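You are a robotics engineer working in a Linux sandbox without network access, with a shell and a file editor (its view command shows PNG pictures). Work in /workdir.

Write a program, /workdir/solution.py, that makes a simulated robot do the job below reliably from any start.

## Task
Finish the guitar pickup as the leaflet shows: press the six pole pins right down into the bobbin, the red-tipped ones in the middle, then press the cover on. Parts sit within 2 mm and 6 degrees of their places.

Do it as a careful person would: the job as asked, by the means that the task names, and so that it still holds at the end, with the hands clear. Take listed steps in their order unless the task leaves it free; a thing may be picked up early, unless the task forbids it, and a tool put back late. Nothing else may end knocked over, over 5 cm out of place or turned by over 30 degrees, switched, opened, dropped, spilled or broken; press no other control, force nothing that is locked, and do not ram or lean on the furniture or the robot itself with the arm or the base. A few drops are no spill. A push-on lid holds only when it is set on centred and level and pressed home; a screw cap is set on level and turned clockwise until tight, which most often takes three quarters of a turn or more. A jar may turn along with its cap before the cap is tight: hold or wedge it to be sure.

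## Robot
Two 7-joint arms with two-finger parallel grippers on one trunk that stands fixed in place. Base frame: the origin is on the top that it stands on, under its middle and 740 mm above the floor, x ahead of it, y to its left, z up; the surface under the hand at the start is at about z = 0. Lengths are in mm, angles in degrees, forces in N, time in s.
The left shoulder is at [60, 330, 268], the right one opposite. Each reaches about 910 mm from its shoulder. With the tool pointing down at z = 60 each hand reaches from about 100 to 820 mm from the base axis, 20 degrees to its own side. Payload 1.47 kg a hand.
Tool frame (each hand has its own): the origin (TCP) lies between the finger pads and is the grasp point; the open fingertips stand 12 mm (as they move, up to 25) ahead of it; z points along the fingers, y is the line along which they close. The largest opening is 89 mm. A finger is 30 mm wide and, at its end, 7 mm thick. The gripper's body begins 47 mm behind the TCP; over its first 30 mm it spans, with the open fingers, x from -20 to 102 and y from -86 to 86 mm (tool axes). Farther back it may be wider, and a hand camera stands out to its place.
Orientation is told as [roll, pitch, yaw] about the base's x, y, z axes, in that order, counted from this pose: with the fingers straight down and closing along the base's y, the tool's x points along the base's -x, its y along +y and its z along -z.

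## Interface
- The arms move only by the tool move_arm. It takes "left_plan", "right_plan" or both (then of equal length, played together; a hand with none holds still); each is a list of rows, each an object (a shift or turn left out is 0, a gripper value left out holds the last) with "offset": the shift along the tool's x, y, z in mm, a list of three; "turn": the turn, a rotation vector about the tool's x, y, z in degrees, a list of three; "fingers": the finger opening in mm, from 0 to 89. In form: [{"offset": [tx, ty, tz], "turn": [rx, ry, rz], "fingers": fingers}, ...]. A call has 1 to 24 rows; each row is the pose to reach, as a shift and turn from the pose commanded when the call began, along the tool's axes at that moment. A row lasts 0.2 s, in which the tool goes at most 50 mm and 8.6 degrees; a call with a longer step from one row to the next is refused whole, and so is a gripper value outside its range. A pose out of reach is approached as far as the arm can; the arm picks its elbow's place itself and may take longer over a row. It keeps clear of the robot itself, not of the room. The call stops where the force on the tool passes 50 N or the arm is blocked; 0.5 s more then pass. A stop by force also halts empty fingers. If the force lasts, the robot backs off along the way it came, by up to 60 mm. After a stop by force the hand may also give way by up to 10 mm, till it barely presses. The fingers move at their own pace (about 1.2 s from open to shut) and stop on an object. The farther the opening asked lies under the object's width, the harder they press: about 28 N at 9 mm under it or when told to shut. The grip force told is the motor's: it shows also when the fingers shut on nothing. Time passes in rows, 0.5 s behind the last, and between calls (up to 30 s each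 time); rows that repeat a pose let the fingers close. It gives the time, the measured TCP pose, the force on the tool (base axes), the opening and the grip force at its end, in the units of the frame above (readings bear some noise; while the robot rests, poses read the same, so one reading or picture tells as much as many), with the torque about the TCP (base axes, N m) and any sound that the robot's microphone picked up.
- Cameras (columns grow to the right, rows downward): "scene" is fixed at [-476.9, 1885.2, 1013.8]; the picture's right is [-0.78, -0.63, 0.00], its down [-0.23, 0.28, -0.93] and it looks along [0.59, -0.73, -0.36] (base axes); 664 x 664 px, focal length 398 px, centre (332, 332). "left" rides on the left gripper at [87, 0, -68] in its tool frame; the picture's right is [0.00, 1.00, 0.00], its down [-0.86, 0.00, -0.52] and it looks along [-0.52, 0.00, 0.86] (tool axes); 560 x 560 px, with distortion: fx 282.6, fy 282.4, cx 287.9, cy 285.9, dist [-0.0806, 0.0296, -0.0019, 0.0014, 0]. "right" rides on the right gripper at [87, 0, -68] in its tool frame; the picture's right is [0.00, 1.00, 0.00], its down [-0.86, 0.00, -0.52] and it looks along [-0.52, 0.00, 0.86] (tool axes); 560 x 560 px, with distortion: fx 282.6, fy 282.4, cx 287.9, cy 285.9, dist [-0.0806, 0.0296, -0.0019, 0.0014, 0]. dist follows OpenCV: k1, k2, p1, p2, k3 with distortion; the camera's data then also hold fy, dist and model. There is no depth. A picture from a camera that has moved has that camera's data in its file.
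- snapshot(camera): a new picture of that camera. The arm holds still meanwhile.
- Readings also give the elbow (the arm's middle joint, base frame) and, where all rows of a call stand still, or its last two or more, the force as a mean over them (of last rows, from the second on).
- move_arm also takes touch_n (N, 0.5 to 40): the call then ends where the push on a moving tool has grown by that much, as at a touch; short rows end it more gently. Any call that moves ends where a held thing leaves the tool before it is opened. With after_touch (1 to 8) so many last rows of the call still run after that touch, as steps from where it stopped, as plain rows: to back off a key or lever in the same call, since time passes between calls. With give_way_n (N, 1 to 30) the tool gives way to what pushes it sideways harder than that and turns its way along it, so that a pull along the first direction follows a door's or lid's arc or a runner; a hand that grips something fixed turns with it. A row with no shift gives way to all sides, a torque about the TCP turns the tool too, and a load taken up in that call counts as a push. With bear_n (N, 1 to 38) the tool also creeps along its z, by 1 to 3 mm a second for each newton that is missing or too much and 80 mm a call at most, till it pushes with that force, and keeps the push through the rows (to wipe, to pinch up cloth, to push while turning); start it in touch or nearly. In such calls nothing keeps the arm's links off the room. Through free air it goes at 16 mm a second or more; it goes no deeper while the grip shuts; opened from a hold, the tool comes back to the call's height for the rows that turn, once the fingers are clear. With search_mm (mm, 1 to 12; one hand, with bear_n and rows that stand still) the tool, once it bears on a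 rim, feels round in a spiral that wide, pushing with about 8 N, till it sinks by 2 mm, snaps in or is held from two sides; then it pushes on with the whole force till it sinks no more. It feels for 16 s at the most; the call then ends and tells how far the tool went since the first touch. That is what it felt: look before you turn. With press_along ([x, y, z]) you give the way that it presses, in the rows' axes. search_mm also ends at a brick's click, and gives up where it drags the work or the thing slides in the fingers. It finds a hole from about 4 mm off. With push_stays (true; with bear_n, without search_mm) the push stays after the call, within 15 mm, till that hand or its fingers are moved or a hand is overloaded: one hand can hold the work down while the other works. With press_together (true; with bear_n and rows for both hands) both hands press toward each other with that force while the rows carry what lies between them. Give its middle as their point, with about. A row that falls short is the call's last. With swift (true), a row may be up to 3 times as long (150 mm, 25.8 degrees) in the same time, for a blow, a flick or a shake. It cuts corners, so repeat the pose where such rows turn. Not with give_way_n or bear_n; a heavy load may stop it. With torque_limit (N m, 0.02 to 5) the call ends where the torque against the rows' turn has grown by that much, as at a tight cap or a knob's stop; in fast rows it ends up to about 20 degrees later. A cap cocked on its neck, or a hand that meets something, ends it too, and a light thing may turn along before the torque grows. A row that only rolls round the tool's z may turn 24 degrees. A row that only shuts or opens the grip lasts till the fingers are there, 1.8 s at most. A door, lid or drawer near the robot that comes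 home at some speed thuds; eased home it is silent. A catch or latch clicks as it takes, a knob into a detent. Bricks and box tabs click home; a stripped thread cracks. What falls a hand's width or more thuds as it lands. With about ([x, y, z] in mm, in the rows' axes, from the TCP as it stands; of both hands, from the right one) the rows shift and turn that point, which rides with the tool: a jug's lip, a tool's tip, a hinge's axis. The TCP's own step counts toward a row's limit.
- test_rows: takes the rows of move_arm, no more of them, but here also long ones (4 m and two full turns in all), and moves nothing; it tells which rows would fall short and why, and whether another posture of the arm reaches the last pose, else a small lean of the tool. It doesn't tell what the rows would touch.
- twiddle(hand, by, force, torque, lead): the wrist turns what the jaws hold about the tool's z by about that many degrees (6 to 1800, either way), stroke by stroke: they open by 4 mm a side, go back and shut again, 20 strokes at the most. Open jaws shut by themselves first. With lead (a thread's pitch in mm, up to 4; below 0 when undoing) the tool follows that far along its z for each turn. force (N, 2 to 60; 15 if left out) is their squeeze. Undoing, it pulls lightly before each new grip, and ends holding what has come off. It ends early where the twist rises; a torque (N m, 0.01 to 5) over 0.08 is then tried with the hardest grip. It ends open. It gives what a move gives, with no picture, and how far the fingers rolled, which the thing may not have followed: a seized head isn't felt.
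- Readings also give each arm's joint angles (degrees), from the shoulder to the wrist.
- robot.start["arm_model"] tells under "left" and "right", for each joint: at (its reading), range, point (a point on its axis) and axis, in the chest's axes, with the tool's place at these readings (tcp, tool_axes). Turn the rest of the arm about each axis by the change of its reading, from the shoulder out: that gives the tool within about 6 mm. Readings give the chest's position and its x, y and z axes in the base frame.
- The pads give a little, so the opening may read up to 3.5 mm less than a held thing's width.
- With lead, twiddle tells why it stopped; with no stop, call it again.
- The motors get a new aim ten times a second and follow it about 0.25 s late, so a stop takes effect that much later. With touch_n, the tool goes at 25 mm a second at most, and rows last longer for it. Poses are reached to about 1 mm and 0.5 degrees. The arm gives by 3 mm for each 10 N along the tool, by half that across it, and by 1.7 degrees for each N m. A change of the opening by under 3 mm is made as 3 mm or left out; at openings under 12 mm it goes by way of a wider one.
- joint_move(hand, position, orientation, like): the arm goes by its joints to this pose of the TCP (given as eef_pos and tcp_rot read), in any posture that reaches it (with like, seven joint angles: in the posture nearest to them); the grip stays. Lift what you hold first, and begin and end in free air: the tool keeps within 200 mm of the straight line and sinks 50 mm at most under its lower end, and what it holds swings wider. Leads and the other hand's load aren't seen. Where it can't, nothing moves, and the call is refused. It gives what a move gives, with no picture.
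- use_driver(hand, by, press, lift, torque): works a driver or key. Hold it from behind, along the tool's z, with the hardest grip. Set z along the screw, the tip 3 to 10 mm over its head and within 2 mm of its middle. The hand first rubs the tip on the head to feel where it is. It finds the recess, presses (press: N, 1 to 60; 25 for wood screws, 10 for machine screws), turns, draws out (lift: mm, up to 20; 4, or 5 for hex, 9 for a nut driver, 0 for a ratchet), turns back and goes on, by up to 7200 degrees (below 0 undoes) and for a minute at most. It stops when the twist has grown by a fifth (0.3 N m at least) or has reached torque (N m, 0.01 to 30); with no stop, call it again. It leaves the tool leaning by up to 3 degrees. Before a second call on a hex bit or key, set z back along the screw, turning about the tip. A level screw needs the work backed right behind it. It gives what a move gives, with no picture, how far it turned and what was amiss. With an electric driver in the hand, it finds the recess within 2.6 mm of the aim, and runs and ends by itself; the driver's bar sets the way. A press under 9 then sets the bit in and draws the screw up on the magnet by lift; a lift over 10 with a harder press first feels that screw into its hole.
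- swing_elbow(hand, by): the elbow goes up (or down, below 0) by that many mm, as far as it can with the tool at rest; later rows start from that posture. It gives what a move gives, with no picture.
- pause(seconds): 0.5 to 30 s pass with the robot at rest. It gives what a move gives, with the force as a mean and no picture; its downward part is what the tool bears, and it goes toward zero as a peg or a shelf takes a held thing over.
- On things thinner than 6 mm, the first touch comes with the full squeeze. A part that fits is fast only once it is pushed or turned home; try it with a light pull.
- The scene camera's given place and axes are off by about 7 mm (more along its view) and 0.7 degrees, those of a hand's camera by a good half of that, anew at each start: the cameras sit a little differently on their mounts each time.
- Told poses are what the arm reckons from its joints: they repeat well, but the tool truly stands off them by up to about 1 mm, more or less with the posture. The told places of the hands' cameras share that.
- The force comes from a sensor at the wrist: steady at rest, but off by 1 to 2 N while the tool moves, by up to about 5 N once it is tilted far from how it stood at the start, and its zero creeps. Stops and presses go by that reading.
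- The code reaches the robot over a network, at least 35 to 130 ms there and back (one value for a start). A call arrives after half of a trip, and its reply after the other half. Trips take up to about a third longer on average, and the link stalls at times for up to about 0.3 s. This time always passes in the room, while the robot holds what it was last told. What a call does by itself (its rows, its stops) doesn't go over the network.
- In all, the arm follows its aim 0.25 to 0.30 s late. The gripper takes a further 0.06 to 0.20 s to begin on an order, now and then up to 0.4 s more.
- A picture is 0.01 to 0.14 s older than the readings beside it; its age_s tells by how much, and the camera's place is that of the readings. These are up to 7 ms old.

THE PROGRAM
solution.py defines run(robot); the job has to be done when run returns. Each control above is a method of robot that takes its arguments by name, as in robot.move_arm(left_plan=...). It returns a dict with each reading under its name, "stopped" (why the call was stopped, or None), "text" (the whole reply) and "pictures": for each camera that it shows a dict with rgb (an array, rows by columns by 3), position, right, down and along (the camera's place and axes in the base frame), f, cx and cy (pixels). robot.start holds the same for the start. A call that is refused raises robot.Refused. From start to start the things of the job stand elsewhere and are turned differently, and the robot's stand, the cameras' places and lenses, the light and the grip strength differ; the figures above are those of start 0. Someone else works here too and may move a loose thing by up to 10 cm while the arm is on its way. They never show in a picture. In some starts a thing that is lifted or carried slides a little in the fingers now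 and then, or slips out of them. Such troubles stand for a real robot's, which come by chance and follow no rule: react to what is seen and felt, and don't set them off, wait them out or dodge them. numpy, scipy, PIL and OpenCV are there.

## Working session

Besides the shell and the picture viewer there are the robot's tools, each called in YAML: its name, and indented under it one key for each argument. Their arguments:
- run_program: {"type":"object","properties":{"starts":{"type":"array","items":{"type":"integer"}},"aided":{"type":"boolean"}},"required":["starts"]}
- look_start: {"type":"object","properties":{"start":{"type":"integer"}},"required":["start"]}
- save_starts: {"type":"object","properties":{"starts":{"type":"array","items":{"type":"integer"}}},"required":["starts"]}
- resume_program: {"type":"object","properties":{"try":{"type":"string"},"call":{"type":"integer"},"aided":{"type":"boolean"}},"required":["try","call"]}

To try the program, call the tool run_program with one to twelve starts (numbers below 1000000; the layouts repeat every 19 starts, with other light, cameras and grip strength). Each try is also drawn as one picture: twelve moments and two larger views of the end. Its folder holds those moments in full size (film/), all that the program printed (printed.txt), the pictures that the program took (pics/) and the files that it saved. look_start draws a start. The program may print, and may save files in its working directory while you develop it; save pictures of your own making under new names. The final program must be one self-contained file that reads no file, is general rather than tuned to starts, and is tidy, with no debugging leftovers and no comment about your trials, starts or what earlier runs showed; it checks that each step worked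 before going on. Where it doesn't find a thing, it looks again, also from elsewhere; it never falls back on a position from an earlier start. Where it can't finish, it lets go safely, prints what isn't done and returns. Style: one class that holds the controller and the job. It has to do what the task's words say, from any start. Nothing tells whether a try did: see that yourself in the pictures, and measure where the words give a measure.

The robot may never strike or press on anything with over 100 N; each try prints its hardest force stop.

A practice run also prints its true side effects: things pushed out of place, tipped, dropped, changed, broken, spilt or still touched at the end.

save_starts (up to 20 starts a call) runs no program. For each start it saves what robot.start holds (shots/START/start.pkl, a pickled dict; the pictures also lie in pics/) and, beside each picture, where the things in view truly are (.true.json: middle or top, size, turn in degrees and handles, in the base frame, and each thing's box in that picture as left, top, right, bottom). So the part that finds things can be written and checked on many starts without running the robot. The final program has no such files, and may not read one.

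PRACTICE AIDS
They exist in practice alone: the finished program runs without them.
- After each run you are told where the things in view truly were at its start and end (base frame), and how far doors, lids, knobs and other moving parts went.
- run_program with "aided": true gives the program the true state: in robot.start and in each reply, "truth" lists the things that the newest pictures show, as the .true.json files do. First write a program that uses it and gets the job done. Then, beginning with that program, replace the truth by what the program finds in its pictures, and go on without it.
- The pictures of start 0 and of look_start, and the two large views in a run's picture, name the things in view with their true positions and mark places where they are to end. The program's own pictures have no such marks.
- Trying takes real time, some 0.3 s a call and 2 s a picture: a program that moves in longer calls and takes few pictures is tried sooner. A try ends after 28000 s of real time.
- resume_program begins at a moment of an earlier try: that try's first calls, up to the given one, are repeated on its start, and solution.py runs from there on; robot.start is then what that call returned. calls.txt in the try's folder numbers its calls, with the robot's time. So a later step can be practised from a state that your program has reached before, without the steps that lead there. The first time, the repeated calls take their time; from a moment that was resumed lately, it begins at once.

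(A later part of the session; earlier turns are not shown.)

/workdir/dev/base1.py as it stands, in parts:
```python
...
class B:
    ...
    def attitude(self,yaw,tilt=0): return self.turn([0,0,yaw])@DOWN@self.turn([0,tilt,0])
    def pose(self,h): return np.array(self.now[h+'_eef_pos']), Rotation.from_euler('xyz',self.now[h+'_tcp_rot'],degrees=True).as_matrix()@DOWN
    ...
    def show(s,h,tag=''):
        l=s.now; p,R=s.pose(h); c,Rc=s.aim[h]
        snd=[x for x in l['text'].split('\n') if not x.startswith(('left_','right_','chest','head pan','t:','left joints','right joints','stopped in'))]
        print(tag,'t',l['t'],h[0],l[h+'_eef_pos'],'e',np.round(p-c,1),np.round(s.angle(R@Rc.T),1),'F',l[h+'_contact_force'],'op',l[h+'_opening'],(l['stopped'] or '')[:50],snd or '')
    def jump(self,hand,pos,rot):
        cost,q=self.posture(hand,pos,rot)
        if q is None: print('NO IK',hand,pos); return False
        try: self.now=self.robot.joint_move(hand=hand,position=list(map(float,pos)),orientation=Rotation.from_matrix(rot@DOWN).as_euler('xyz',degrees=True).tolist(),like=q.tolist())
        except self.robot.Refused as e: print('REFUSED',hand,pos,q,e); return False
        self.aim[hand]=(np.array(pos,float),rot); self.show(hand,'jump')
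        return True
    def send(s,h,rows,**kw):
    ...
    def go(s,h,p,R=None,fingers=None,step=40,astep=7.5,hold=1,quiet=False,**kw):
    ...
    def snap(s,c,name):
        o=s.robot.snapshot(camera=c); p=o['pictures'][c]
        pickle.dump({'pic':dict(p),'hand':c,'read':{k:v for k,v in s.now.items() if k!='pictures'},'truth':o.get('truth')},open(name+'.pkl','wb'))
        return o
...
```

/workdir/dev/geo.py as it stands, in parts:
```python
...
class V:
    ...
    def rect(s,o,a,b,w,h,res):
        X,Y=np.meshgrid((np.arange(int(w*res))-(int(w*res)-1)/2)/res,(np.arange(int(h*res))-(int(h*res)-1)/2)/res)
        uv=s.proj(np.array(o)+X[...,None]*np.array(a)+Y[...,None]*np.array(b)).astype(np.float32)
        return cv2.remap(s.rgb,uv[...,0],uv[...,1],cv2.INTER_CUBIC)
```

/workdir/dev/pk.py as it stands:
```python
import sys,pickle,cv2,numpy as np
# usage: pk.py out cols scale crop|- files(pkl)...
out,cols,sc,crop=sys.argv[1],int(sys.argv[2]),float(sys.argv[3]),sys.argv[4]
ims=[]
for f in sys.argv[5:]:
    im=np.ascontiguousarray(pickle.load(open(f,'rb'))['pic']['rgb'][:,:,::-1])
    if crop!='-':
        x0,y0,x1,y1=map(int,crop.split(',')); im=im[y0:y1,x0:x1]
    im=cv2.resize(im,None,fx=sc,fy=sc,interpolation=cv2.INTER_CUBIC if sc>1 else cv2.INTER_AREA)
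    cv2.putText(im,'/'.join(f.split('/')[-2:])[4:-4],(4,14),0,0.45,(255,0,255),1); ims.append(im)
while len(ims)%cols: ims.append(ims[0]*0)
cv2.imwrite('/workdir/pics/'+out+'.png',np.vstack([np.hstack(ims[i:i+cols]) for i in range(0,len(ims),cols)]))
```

View /workdir/pics/t1.png

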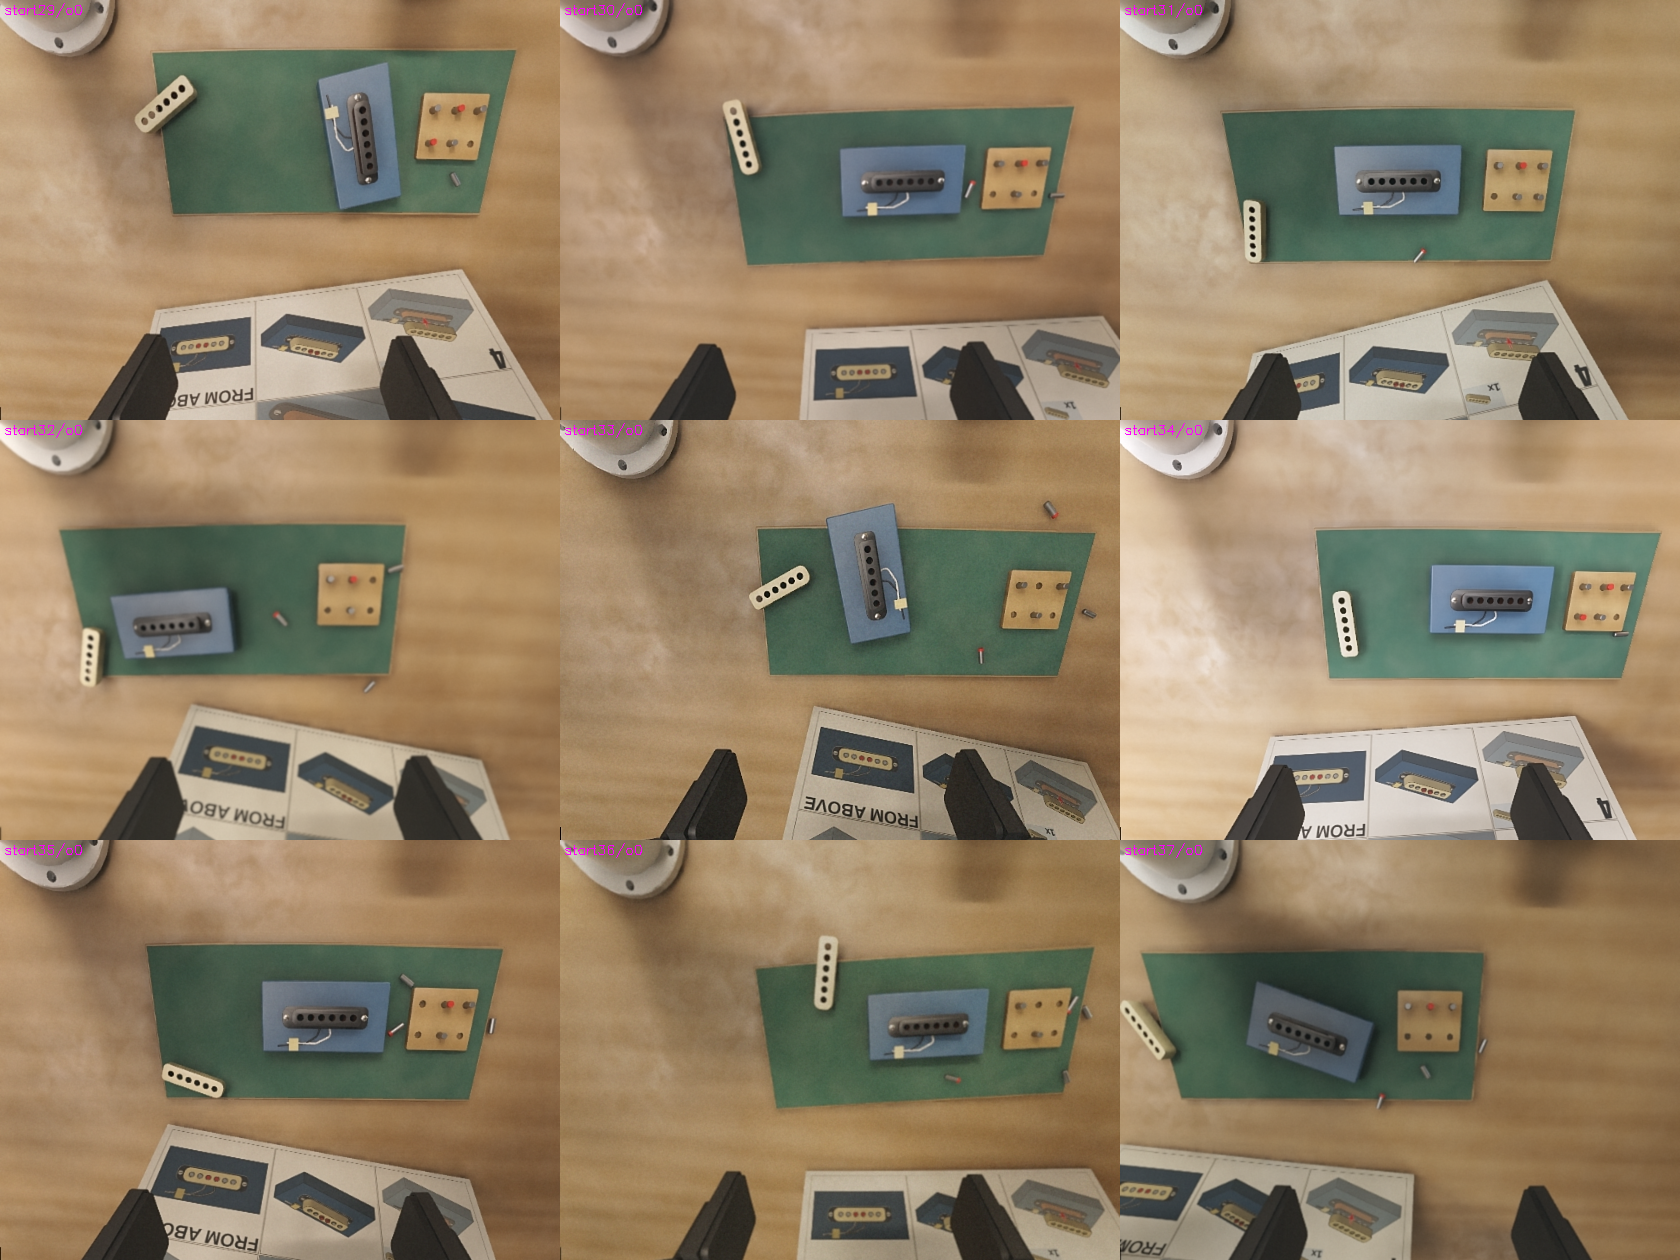

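View /workdir/pics/t2.png

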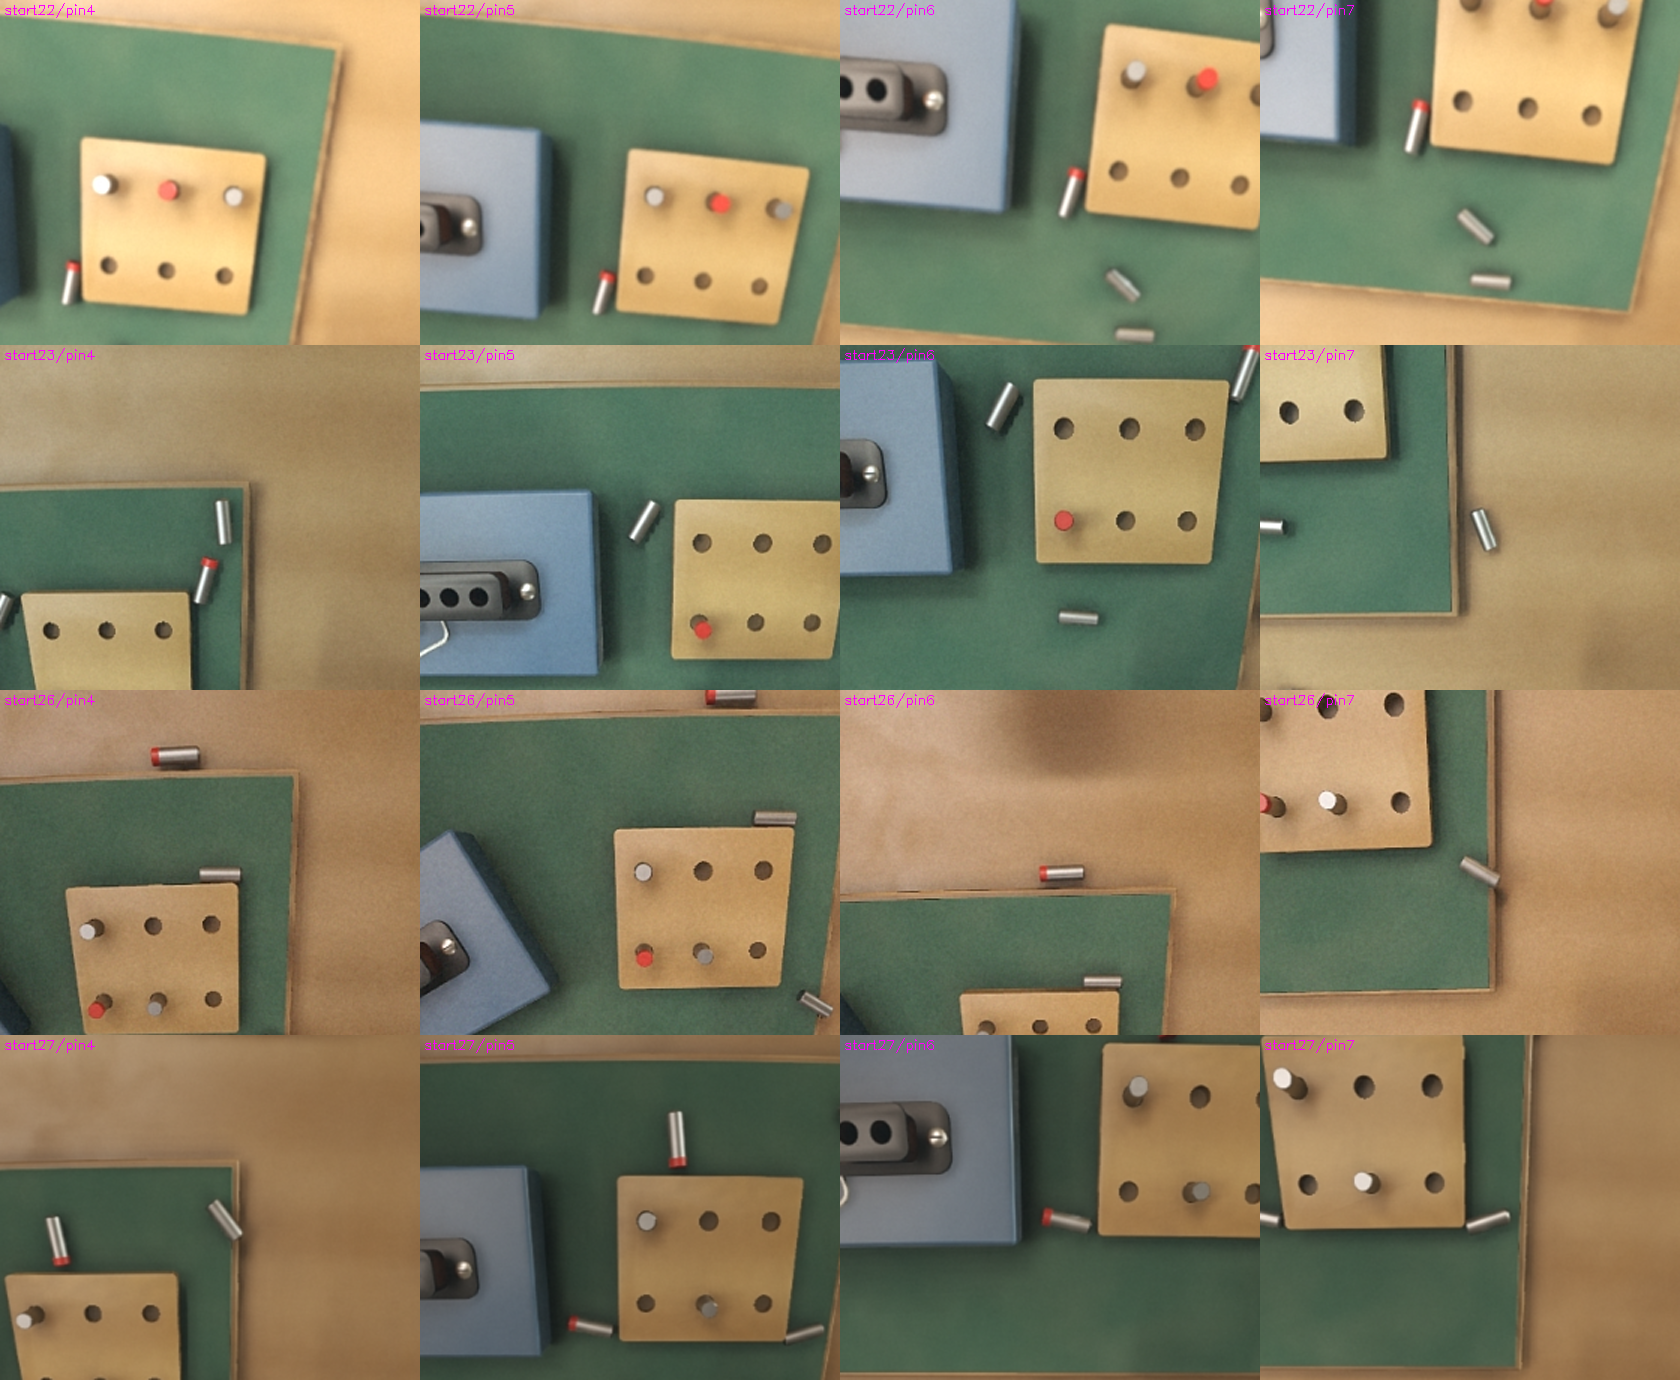

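```bash
cd /workdir/dev; cat > e11.py <<'EOF'
def run(robot):
    b=B(robot); L='left'; show=b.show; b.show=lambda *a,**k:None
    for h in ('left','right'): b.go(h,b.aim[h][0]+[-100,0,20],fingers=0)
    b.jump('right',np.array([300,-540,300.]),b.attitude(-60))
    b.jump(L,np.array([270,-160,100.]),b.attitude(2))
    b.go(L,[272,-165,62]); b.go(L,[272,-165,45],step=1,touch_n=1.5); top=b.pose(L)[0][2]; print('top',top)
    b.go(L,[272,-165,65]); b.go(L,[250,-195,65])
    out=[]
    for d in (3,4,5,6,7,8):
        b.go(L,[250,-192,top-d]); b.go(L,[250,-170,top-d],step=1.5,touch_n=1.5); p=b.pose(L)[0]; out.append((round(top-p[2],1),p[1]))
    print(out); out=[]
    for ov in (15,12,9,6,3):
        x=285.3+15-ov
        b.go(L,[b.aim[L][0][0],-192,top-14]); b.go(L,[x,-192,top-14]); b.go(L,[x,-170,top-14],step=1.5,touch_n=1.5); p=b.pose(L)[0]; out.append((round(300.3-p[0],1),p[1]))
    print(out)
    b.go(L,b.aim[L][0]+[0,-3,0]); b.go(L,b.aim[L][0]+[0,0,70],fingers=34)
    b.show=show
    R=b.attitude(38); c=np.array([310,-219,0.])
    b.jump(L,c+[0,0,90],R); b.go(L,c+[0,0,55]); b.go(L,c+[0,0,24.3+15],step=2,touch_n=3)
    b.send(L,[{'fingers':10}]); b.show(L,'shut')
    b.go(L,c+[0,0,110]); b.snap(L,'held')
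    R=b.attitude(92); c=np.array([248,-106,0.])
    b.jump(L,c+[0,0,110],R); b.go(L,c+[0,0,84]); b.snap(L,'hover')
    b.go(L,c+[0,0,55],step=1,touch_n=3)
    b.send(L,[{}]*8,bear_n=6,give_way_n=1); b.show(L,'bear6')
    b.send(L,[{}]*4,bear_n=1,give_way_n=1); b.show(L,'bear1')
    b.send(L,[{'fingers':30}]); b.go(L,c+[0,0,110]); o=b.snap(L,'set'); print([t for t in o['truth'] if 'cover' in t['name']])
    b.send(L,[{'fingers':8}]); b.go(L,c+[0,0,88]); b.go(L,c+[0,0,60],step=1,touch_n=2)
    for f in (10,20,30,38):
        b.send(L,[{}]*12,bear_n=f,give_way_n=1); b.show(L,'bear%d'%f)
    b.send(L,[{}]*8,bear_n=1,give_way_n=1); b.show(L,'bear1')
    b.go(L,c+[0,0,110]); o=b.snap(L,'done'); print([t for t in o['truth'] if 'cover' in t['name']])
EOF
cat base1.py e11.py > ../solution.py
```

```text
(no output)
```

run_program:
  starts: [1]
  aided: true

```text
start 1: the program ran to its end; ended at 101 s after 62 calls; force stops 0; side effects: none; picture: runs/014_start1/film.png
truly, at the start (base frame, mm): clamped pickup bobbin middle [248.0, -106.0, 29.0], turned -88.0 degrees; plain pole pin middle [228.0, 47.0, 22.0], turned -88.0 degrees; plain pole pin middle [229.0, -1.0, 22.0], turned -88.0 degrees; red-tipped pole pin middle [228.0, 23.0, 23.0], turned -88.0 degrees; red-tipped pole pin middle [261.0, 0.0, 23.0], turned -88.0 degrees; plain pole pin middle [329.0, 82.0, 13.0], turned -127.0 degrees; plain pole pin middle [260.0, 24.0, 22.0], turned -88.0 degrees; cream pickup cover middle [310.0, -219.0, 17.0], turned -142.0 degrees; pickup leaflet middle [547.0, -94.0, 133.0], turned -92.0 degrees; pickup board middle [258.0, -106.0, 9.0], turned -88.0 degrees
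truly, at the end (base frame, mm): clamped pickup bobbin middle [248.0, -106.0, 29.0], turned -88.0 degrees; plain pole pin middle [329.0, 82.0, 13.0], turned -127.0 degrees; cream pickup cover middle [248.0, -106.0, 41.0], turned -88.0 degrees; pickup board middle [258.0, -106.0, 9.0], turned -88.0 degrees; pickup leaflet middle [547.0, -94.0, 133.0], turned -92.0 degrees
1)), (np.float64(2.5), np.float64(-176.2))]
jump t 61.5 l [309.6, -219.2, 89.1] e [-0.4 -0.2 -0.9] [0.1 0.2 0.2] F [0.0, -0.2, -0.1] op 34.1  
go [ 310. -219.   55.] t 62.5 l [309.6, -218.9, 55.1] e [-0.4  0.1  0.1] [0.1 0.2 0.1] F [0.0, -0.2, -0.1] op 34.1  
go [ 310.  -219.    39.3] t 64.9 l [309.8, -218.9, 39.2] e [-0.2  0.1 -0.1] [0.  0.1 0.1] F [-0.3, 0.4, -0.1] op 34.1  
shut t 66.3 l [309.8, -218.9, 39.2] e [-0.2  0.1 -0.1] [0.  0.1 0.1] F [-0.2, 0.3, 0.1] op 19.9  
go [ 310. -219.  110.] t 67.5 l [309.6, -218.8, 109.9] e [-0.4  0.2 -0.1] [0.1 0.2 0.1] F [-0.1, -0.3, -0.1] op 19.9  
jump t 69.4 l [247.7, -105.4, 110.3] e [-0.3  0.6  0.3] [-0.1 -0.  -0. ] F [-0.4, -0.1, 0.0] op 19.7  
go [ 248. -106.   84.] t 70.3 l [248.2, -105.9, 84.2] e [0.2 0.1 0.2] [-0.1 -0.  -0.1] F [0.0, 0.0, -0.1] op 19.7  
go [ 248. -106.   55.] t 75.1 l [248.0, -106.2, 65.4] e [ 0.  -0.2  0. ] [-0.1 -0.  -0.1] F [0.3, -1.7, -0.6] op 19.7 stopped in row 21 (left hand): the force on the to 
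bear6 t 77.3 l [248.1, -106.8, 64.4] e [0. 0. 0.] [0. 0. 0.] F [-0.3, 1.0, 6.8] op 19.7  
bear1 t 78.6 l [247.9, -106.6, 64.6] e [0. 0. 0.] [0. 0. 0.] F [0.7, -3.4, -0.2] op 19.7  
go [ 248. -106.  110.] t 81.0 l [248.3, -104.5, 109.4] e [ 0.3  1.5 -0.6] [-0.1 -0.  -0. ] F [-0.1, 0.1, -0.3] op 30.5  
[{'name': 'cream pickup cover', 'centre': [248.0, -106.0, 43.0], 'size': [72.0, 20.0, 14.0], 'yaw': -89.0, 'tilt': 0, 'foot_top_z': [36.0, 50.0]}]
go [ 248. -106.   88.] t 83.2 l [247.4, -104.5, 87.9] e [-0.6  1.5 -0.1] [0. 0. 0.] F [-0.1, -0.2, 0.1] op 8.9  
go [ 248. -106.   60.] t 86.8 l [247.6, -105.0, 74.5] e [-0.4  1.   0. ] [0. 0. 0.] F [-0.1, -0.2, -0.1] op 8.9 stopped in row 15 (left hand): the force on the to 
bear10 t 89.8 l [247.9, -105.0, 74.2] e [0. 0. 0.] [0. 0. 0.] F [-0.1, -0.1, 10.6] op 8.9  
bear20 t 92.7 l [248.1, -105.1, 72.9] e [0. 0. 0.] [0. 0. 0.] F [-0.2, -0.3, 19.9] op 8.9  ['heard: snap']
bear30 t 95.7 l [247.1, -105.2, 72.7] e [0. 0. 0.] [0. 0. 0.] F [0.3, -0.5, 29.1] op 1.2  
bear38 t 98.7 l [247.0, -105.1, 72.7] e [0. 0. 0.] [0. 0. 0.] F [-0.1, -2.1, 36.2] op 0.7  
bear1 t 99.9 l [245.1, -100.5, 73.4] e [0. 0. 0.] [0. 0. 0.] F [-0.1, 0.6, 1.1] op 7.9 stopped in row 4 (left hand): the held thing left  
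go [ 248. -106.  110.] t 100.8 l [247.9, -106.9, 109.9] e [-0.1 -0.9 -0.1] [ 0.1  0.  -0. ] F [0.0, 0.0, -0.3] op 7.9  
[{'name': 'cream pickup cover', 'centre': [248.0, -106.0, 41.0], 'size': [72.0, 20.0, 14.0], 'yaw': -88.0, 'tilt': 0, 'foot_top_z': [35.0, 48.0]}]
```

```bash
cd /workdir/dev; head -3 ../runs/014_start1/printed.txt | sed 's/np.float64//g'; python3 pk.py t1 4 1.6 140,120,420,420 ../runs/014_start1/{held,hover,set,done}.pkl
```

```text
top 56.3
[((2.5), (-177.6)), ((4.3), (-177.5)), ((5.1), (-177.5)), ((6.6), (-177.5)), ((7.3), (-177.6)), ((7.8), (-183.0))]
[((14.4), (-183.0)), ((11.4), (-182.9)), ((8.4), (-182.9)), ((5.7), (-176.1)), ((2.5), (-176.2))]
```

View /workdir/pics/t1.png

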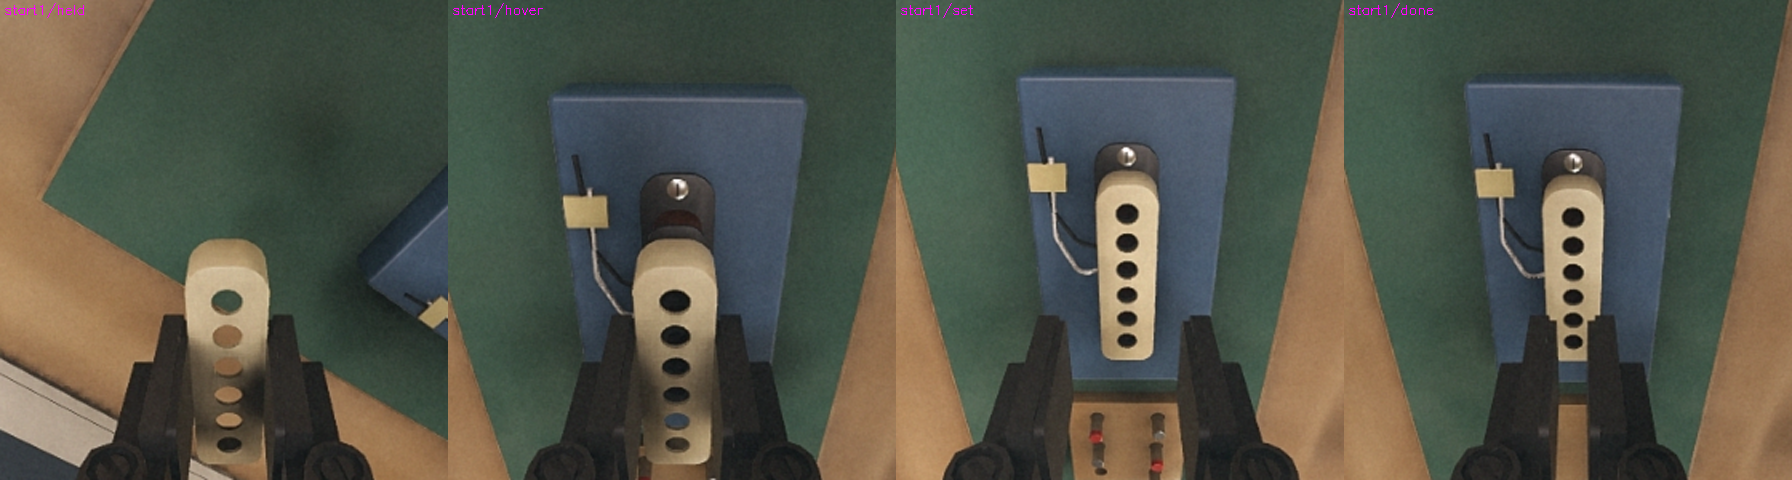

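```bash
cd /workdir/dev; cat > data.py <<'EOF'
from geo import *
import os,re
RUNS={int(re.findall(r'start(\d+)',d)[0]):d for d in glob.glob('/workdir/runs/01[23]_start*')}
def truth(s):
    T=[]
    for f in glob.glob(RUNS[s]+'/*.pkl'):
        for t in pickle.load(open(f,'rb'))['truth']:
            if not any(u['name']==t['name'] and np.linalg.norm(np.subtract(u['centre'],t['centre']))<4 for u in T): T.append(t)
    return T
EOF
cat > c1.py <<'EOF'
from data import *
def ab(c): c=np.log(np.asarray(c,float)+4); return np.stack([c[...,0]-c[...,1],c[...,2]-(c[...,0]+c[...,1])/2],-1)
for s in sorted(RUNS):
    T=truth(s); g=lambda n:[t for t in T if n in t['name']]
    v=V(RUNS[s]+'/o0.pkl')
    def area(v,t,z,w,h,off=(0,0),pc=50):
        y=np.radians(t['yaw']); a=np.array([np.cos(y),np.sin(y),0]); b=np.array([-a[1],a[0],0]); c=np.array([*t['centre'][:2],z])+a*off[0]+b*off[1]
        return np.percentile(v.rect(c,a,b,w,h,1).reshape(-1,3),pc,axis=0)
    bd=g('pickup board')[0]
    G=area(v,bd,10,370,20,(0,-70)); Bl=area(v,g('bobbin')[0],32,120,60); H=area(v,bd,18,50,50,(-130,-10)); W=area(v,bd,0,300,20,(0,-110)); C=area(v,g('cover')[0],24,66,16,pc=70)
    P=[];Rd=[]
    for f in glob.glob(RUNS[s]+'/pin*.pkl'):
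        u=V(f)
        for t in g('pin'):
            if np.linalg.norm(u.c[:2]-t['centre'][:2])<50 and t['tilt']>45:
                y=np.radians(t['yaw']); a=np.array([np.cos(y),np.sin(y),0]); b=np.array([-a[1],a[0],0]); im=u.rect(t['centre'],a,b,26,14,1).reshape(-1,3).astype(float)
                d=np.linalg.norm(ab(im)-[0.03,-0.05],axis=1); P.append(im[np.argsort(d)[:40]].mean(0))
                if 'red' in t['name']: Rd.append(im[np.argsort(-ab(im)[:,0])[:6]].mean(0))
    P=np.mean(P,0); f=lambda c:'%3d %5.2f %5.2f'%(np.mean(c),*ab(c))
    print(s,'pin',f(P),'| gr',f(G),'| bl',f(Bl),'| tan',f(H),'| wood',f(W),'| cov',f(C),'| red',f(np.mean(Rd,0)) if Rd else '')
EOF
python3 c1.py
```

```text
19 pin 154  0.02 -0.05 | gr  82 -0.31 -0.04 | bl  96 -0.22  0.25 | tan 125  0.22 -0.52 | wood 129  0.19 -0.40 | cov 187  0.05 -0.21 | red 
20 pin 167  0.01 -0.04 | gr  70 -0.28 -0.02 | bl 103 -0.17  0.22 | tan 126  0.20 -0.48 | wood 124  0.18 -0.35 | cov 187  0.04 -0.18 | red 
21 pin 150  0.02 -0.05 | gr  94 -0.28 -0.06 | bl 119 -0.20  0.24 | tan 143  0.21 -0.53 | wood 150  0.17 -0.36 | cov 207  0.05 -0.18 | red  96  1.02 -0.63
22 pin 165  0.03 -0.09 | gr 138 -0.22 -0.14 | bl 157 -0.15  0.16 | tan 201  0.18 -0.51 | wood 204  0.19 -0.40 | cov 247  0.00 -0.09 | red 104  0.89 -0.63
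23 pin 149 -0.01 -0.04 | gr  98 -0.33 -0.02 | bl 121 -0.26  0.29 | tan 156  0.16 -0.50 | wood 156  0.13 -0.36 | cov 229  0.00 -0.15 | red 148  0.14 -0.45
24 pin 168  0.01 -0.01 | gr 103 -0.32  0.02 | bl 129 -0.24  0.31 | tan 161  0.16 -0.41 | wood 165  0.14 -0.26 | cov 216  0.02 -0.09 | red 102  0.97 -0.60
25 pin 186  0.02 -0.05 | gr  76 -0.27 -0.04 | bl 111 -0.14  0.20 | tan 129  0.22 -0.51 | wood 135  0.19 -0.38 | cov 199  0.07 -0.21 | red 
26 pin 163  0.07 -0.10 | gr  72 -0.24 -0.11 | bl  98 -0.10  0.16 | tan 125  0.25 -0.54 | wood 126  0.22 -0.41 | cov 164  0.10 -0.23 | red  82  1.01 -0.77
27 pin 146  0.05 -0.10 | gr  68 -0.24 -0.12 | bl 100 -0.06  0.09 | tan 121  0.23 -0.56 | wood 118  0.23 -0.45 | cov 190  0.09 -0.26 | red  97  0.55 -0.38
28 pin 151  0.05 -0.05 | gr  88 -0.24 -0.06 | bl 110 -0.14  0.23 | tan 138  0.24 -0.53 | wood 134  0.22 -0.38 | cov 193  0.09 -0.20 | red 
29 pin 138  0.04 -0.07 | gr  97 -0.24 -0.10 | bl 118 -0.16  0.20 | tan 146  0.22 -0.50 | wood 150  0.19 -0.34 | cov 186  0.09 -0.21 | red 
30 pin 137  0.05 -0.06 | gr  85 -0.24 -0.04 | bl 109 -0.18  0.26 | tan 135  0.24 -0.52 | wood 143  0.20 -0.36 | cov 191  0.09 -0.21 | red  84  0.89 -0.55
31 pin 168  0.01 -0.04 | gr  83 -0.30 -0.02 | bl 120 -0.16  0.21 | tan 142  0.18 -0.45 | wood 144  0.16 -0.33 | cov 195  0.04 -0.16 | red 101  0.97 -0.63
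32 pin 159  0.04 -0.08 | gr  80 -0.27 -0.06 | bl 121 -0.07  0.10 | tan 139  0.22 -0.50 | wood 134  0.20 -0.41 | cov 210  0.07 -0.20 | red 134  0.05 -0.10
33 pin 141  0.05 -0.10 | gr  88 -0.28 -0.07 | bl 115 -0.13  0.17 | tan 133  0.21 -0.55 | wood 135  0.20 -0.39 | cov 191  0.07 -0.20 | red  86  0.54 -0.42
34 pin 138  0.02 -0.03 | gr 110 -0.29  0.01 | bl 134 -0.22  0.29 | tan 162  0.18 -0.42 | wood 167  0.16 -0.27 | cov 224  0.03 -0.08 | red 
35 pin 149  0.05 -0.08 | gr  79 -0.25 -0.08 | bl 102 -0.16  0.20 | tan 131  0.24 -0.54 | wood 135  0.21 -0.41 | cov 195  0.08 -0.21 | red  91  0.16 -0.30
36 pin 147  0.05 -0.12 | gr  83 -0.25 -0.15 | bl 104 -0.17  0.16 | tan 127  0.22 -0.58 | wood 137  0.18 -0.40 | cov 182  0.06 -0.18 | red 103  0.42 -0.37
37 pin 121  0.03 -0.07 | gr  64 -0.24 -0.09 | bl  85 -0.11  0.14 | tan 111  0.21 -0.49 | wood 115  0.19 -0.39 | cov 195  0.06 -0.21 | red  84  0.95 -0.61
```

```bash
cd /workdir/dev; python3 pk.py t1 5 1.6 180,80,390,290 ../runs/012_start{19,21,22,26}/cov*.pkl ../runs/013_start{29,31,33,36,37}/cov*.pkl ../runs/012_start19/blk*.pkl ../runs/012_start{22,27}/blk*.pkl ../runs/013_start{32,33,37}/blk*.pkl
```

```text
(no output)
```

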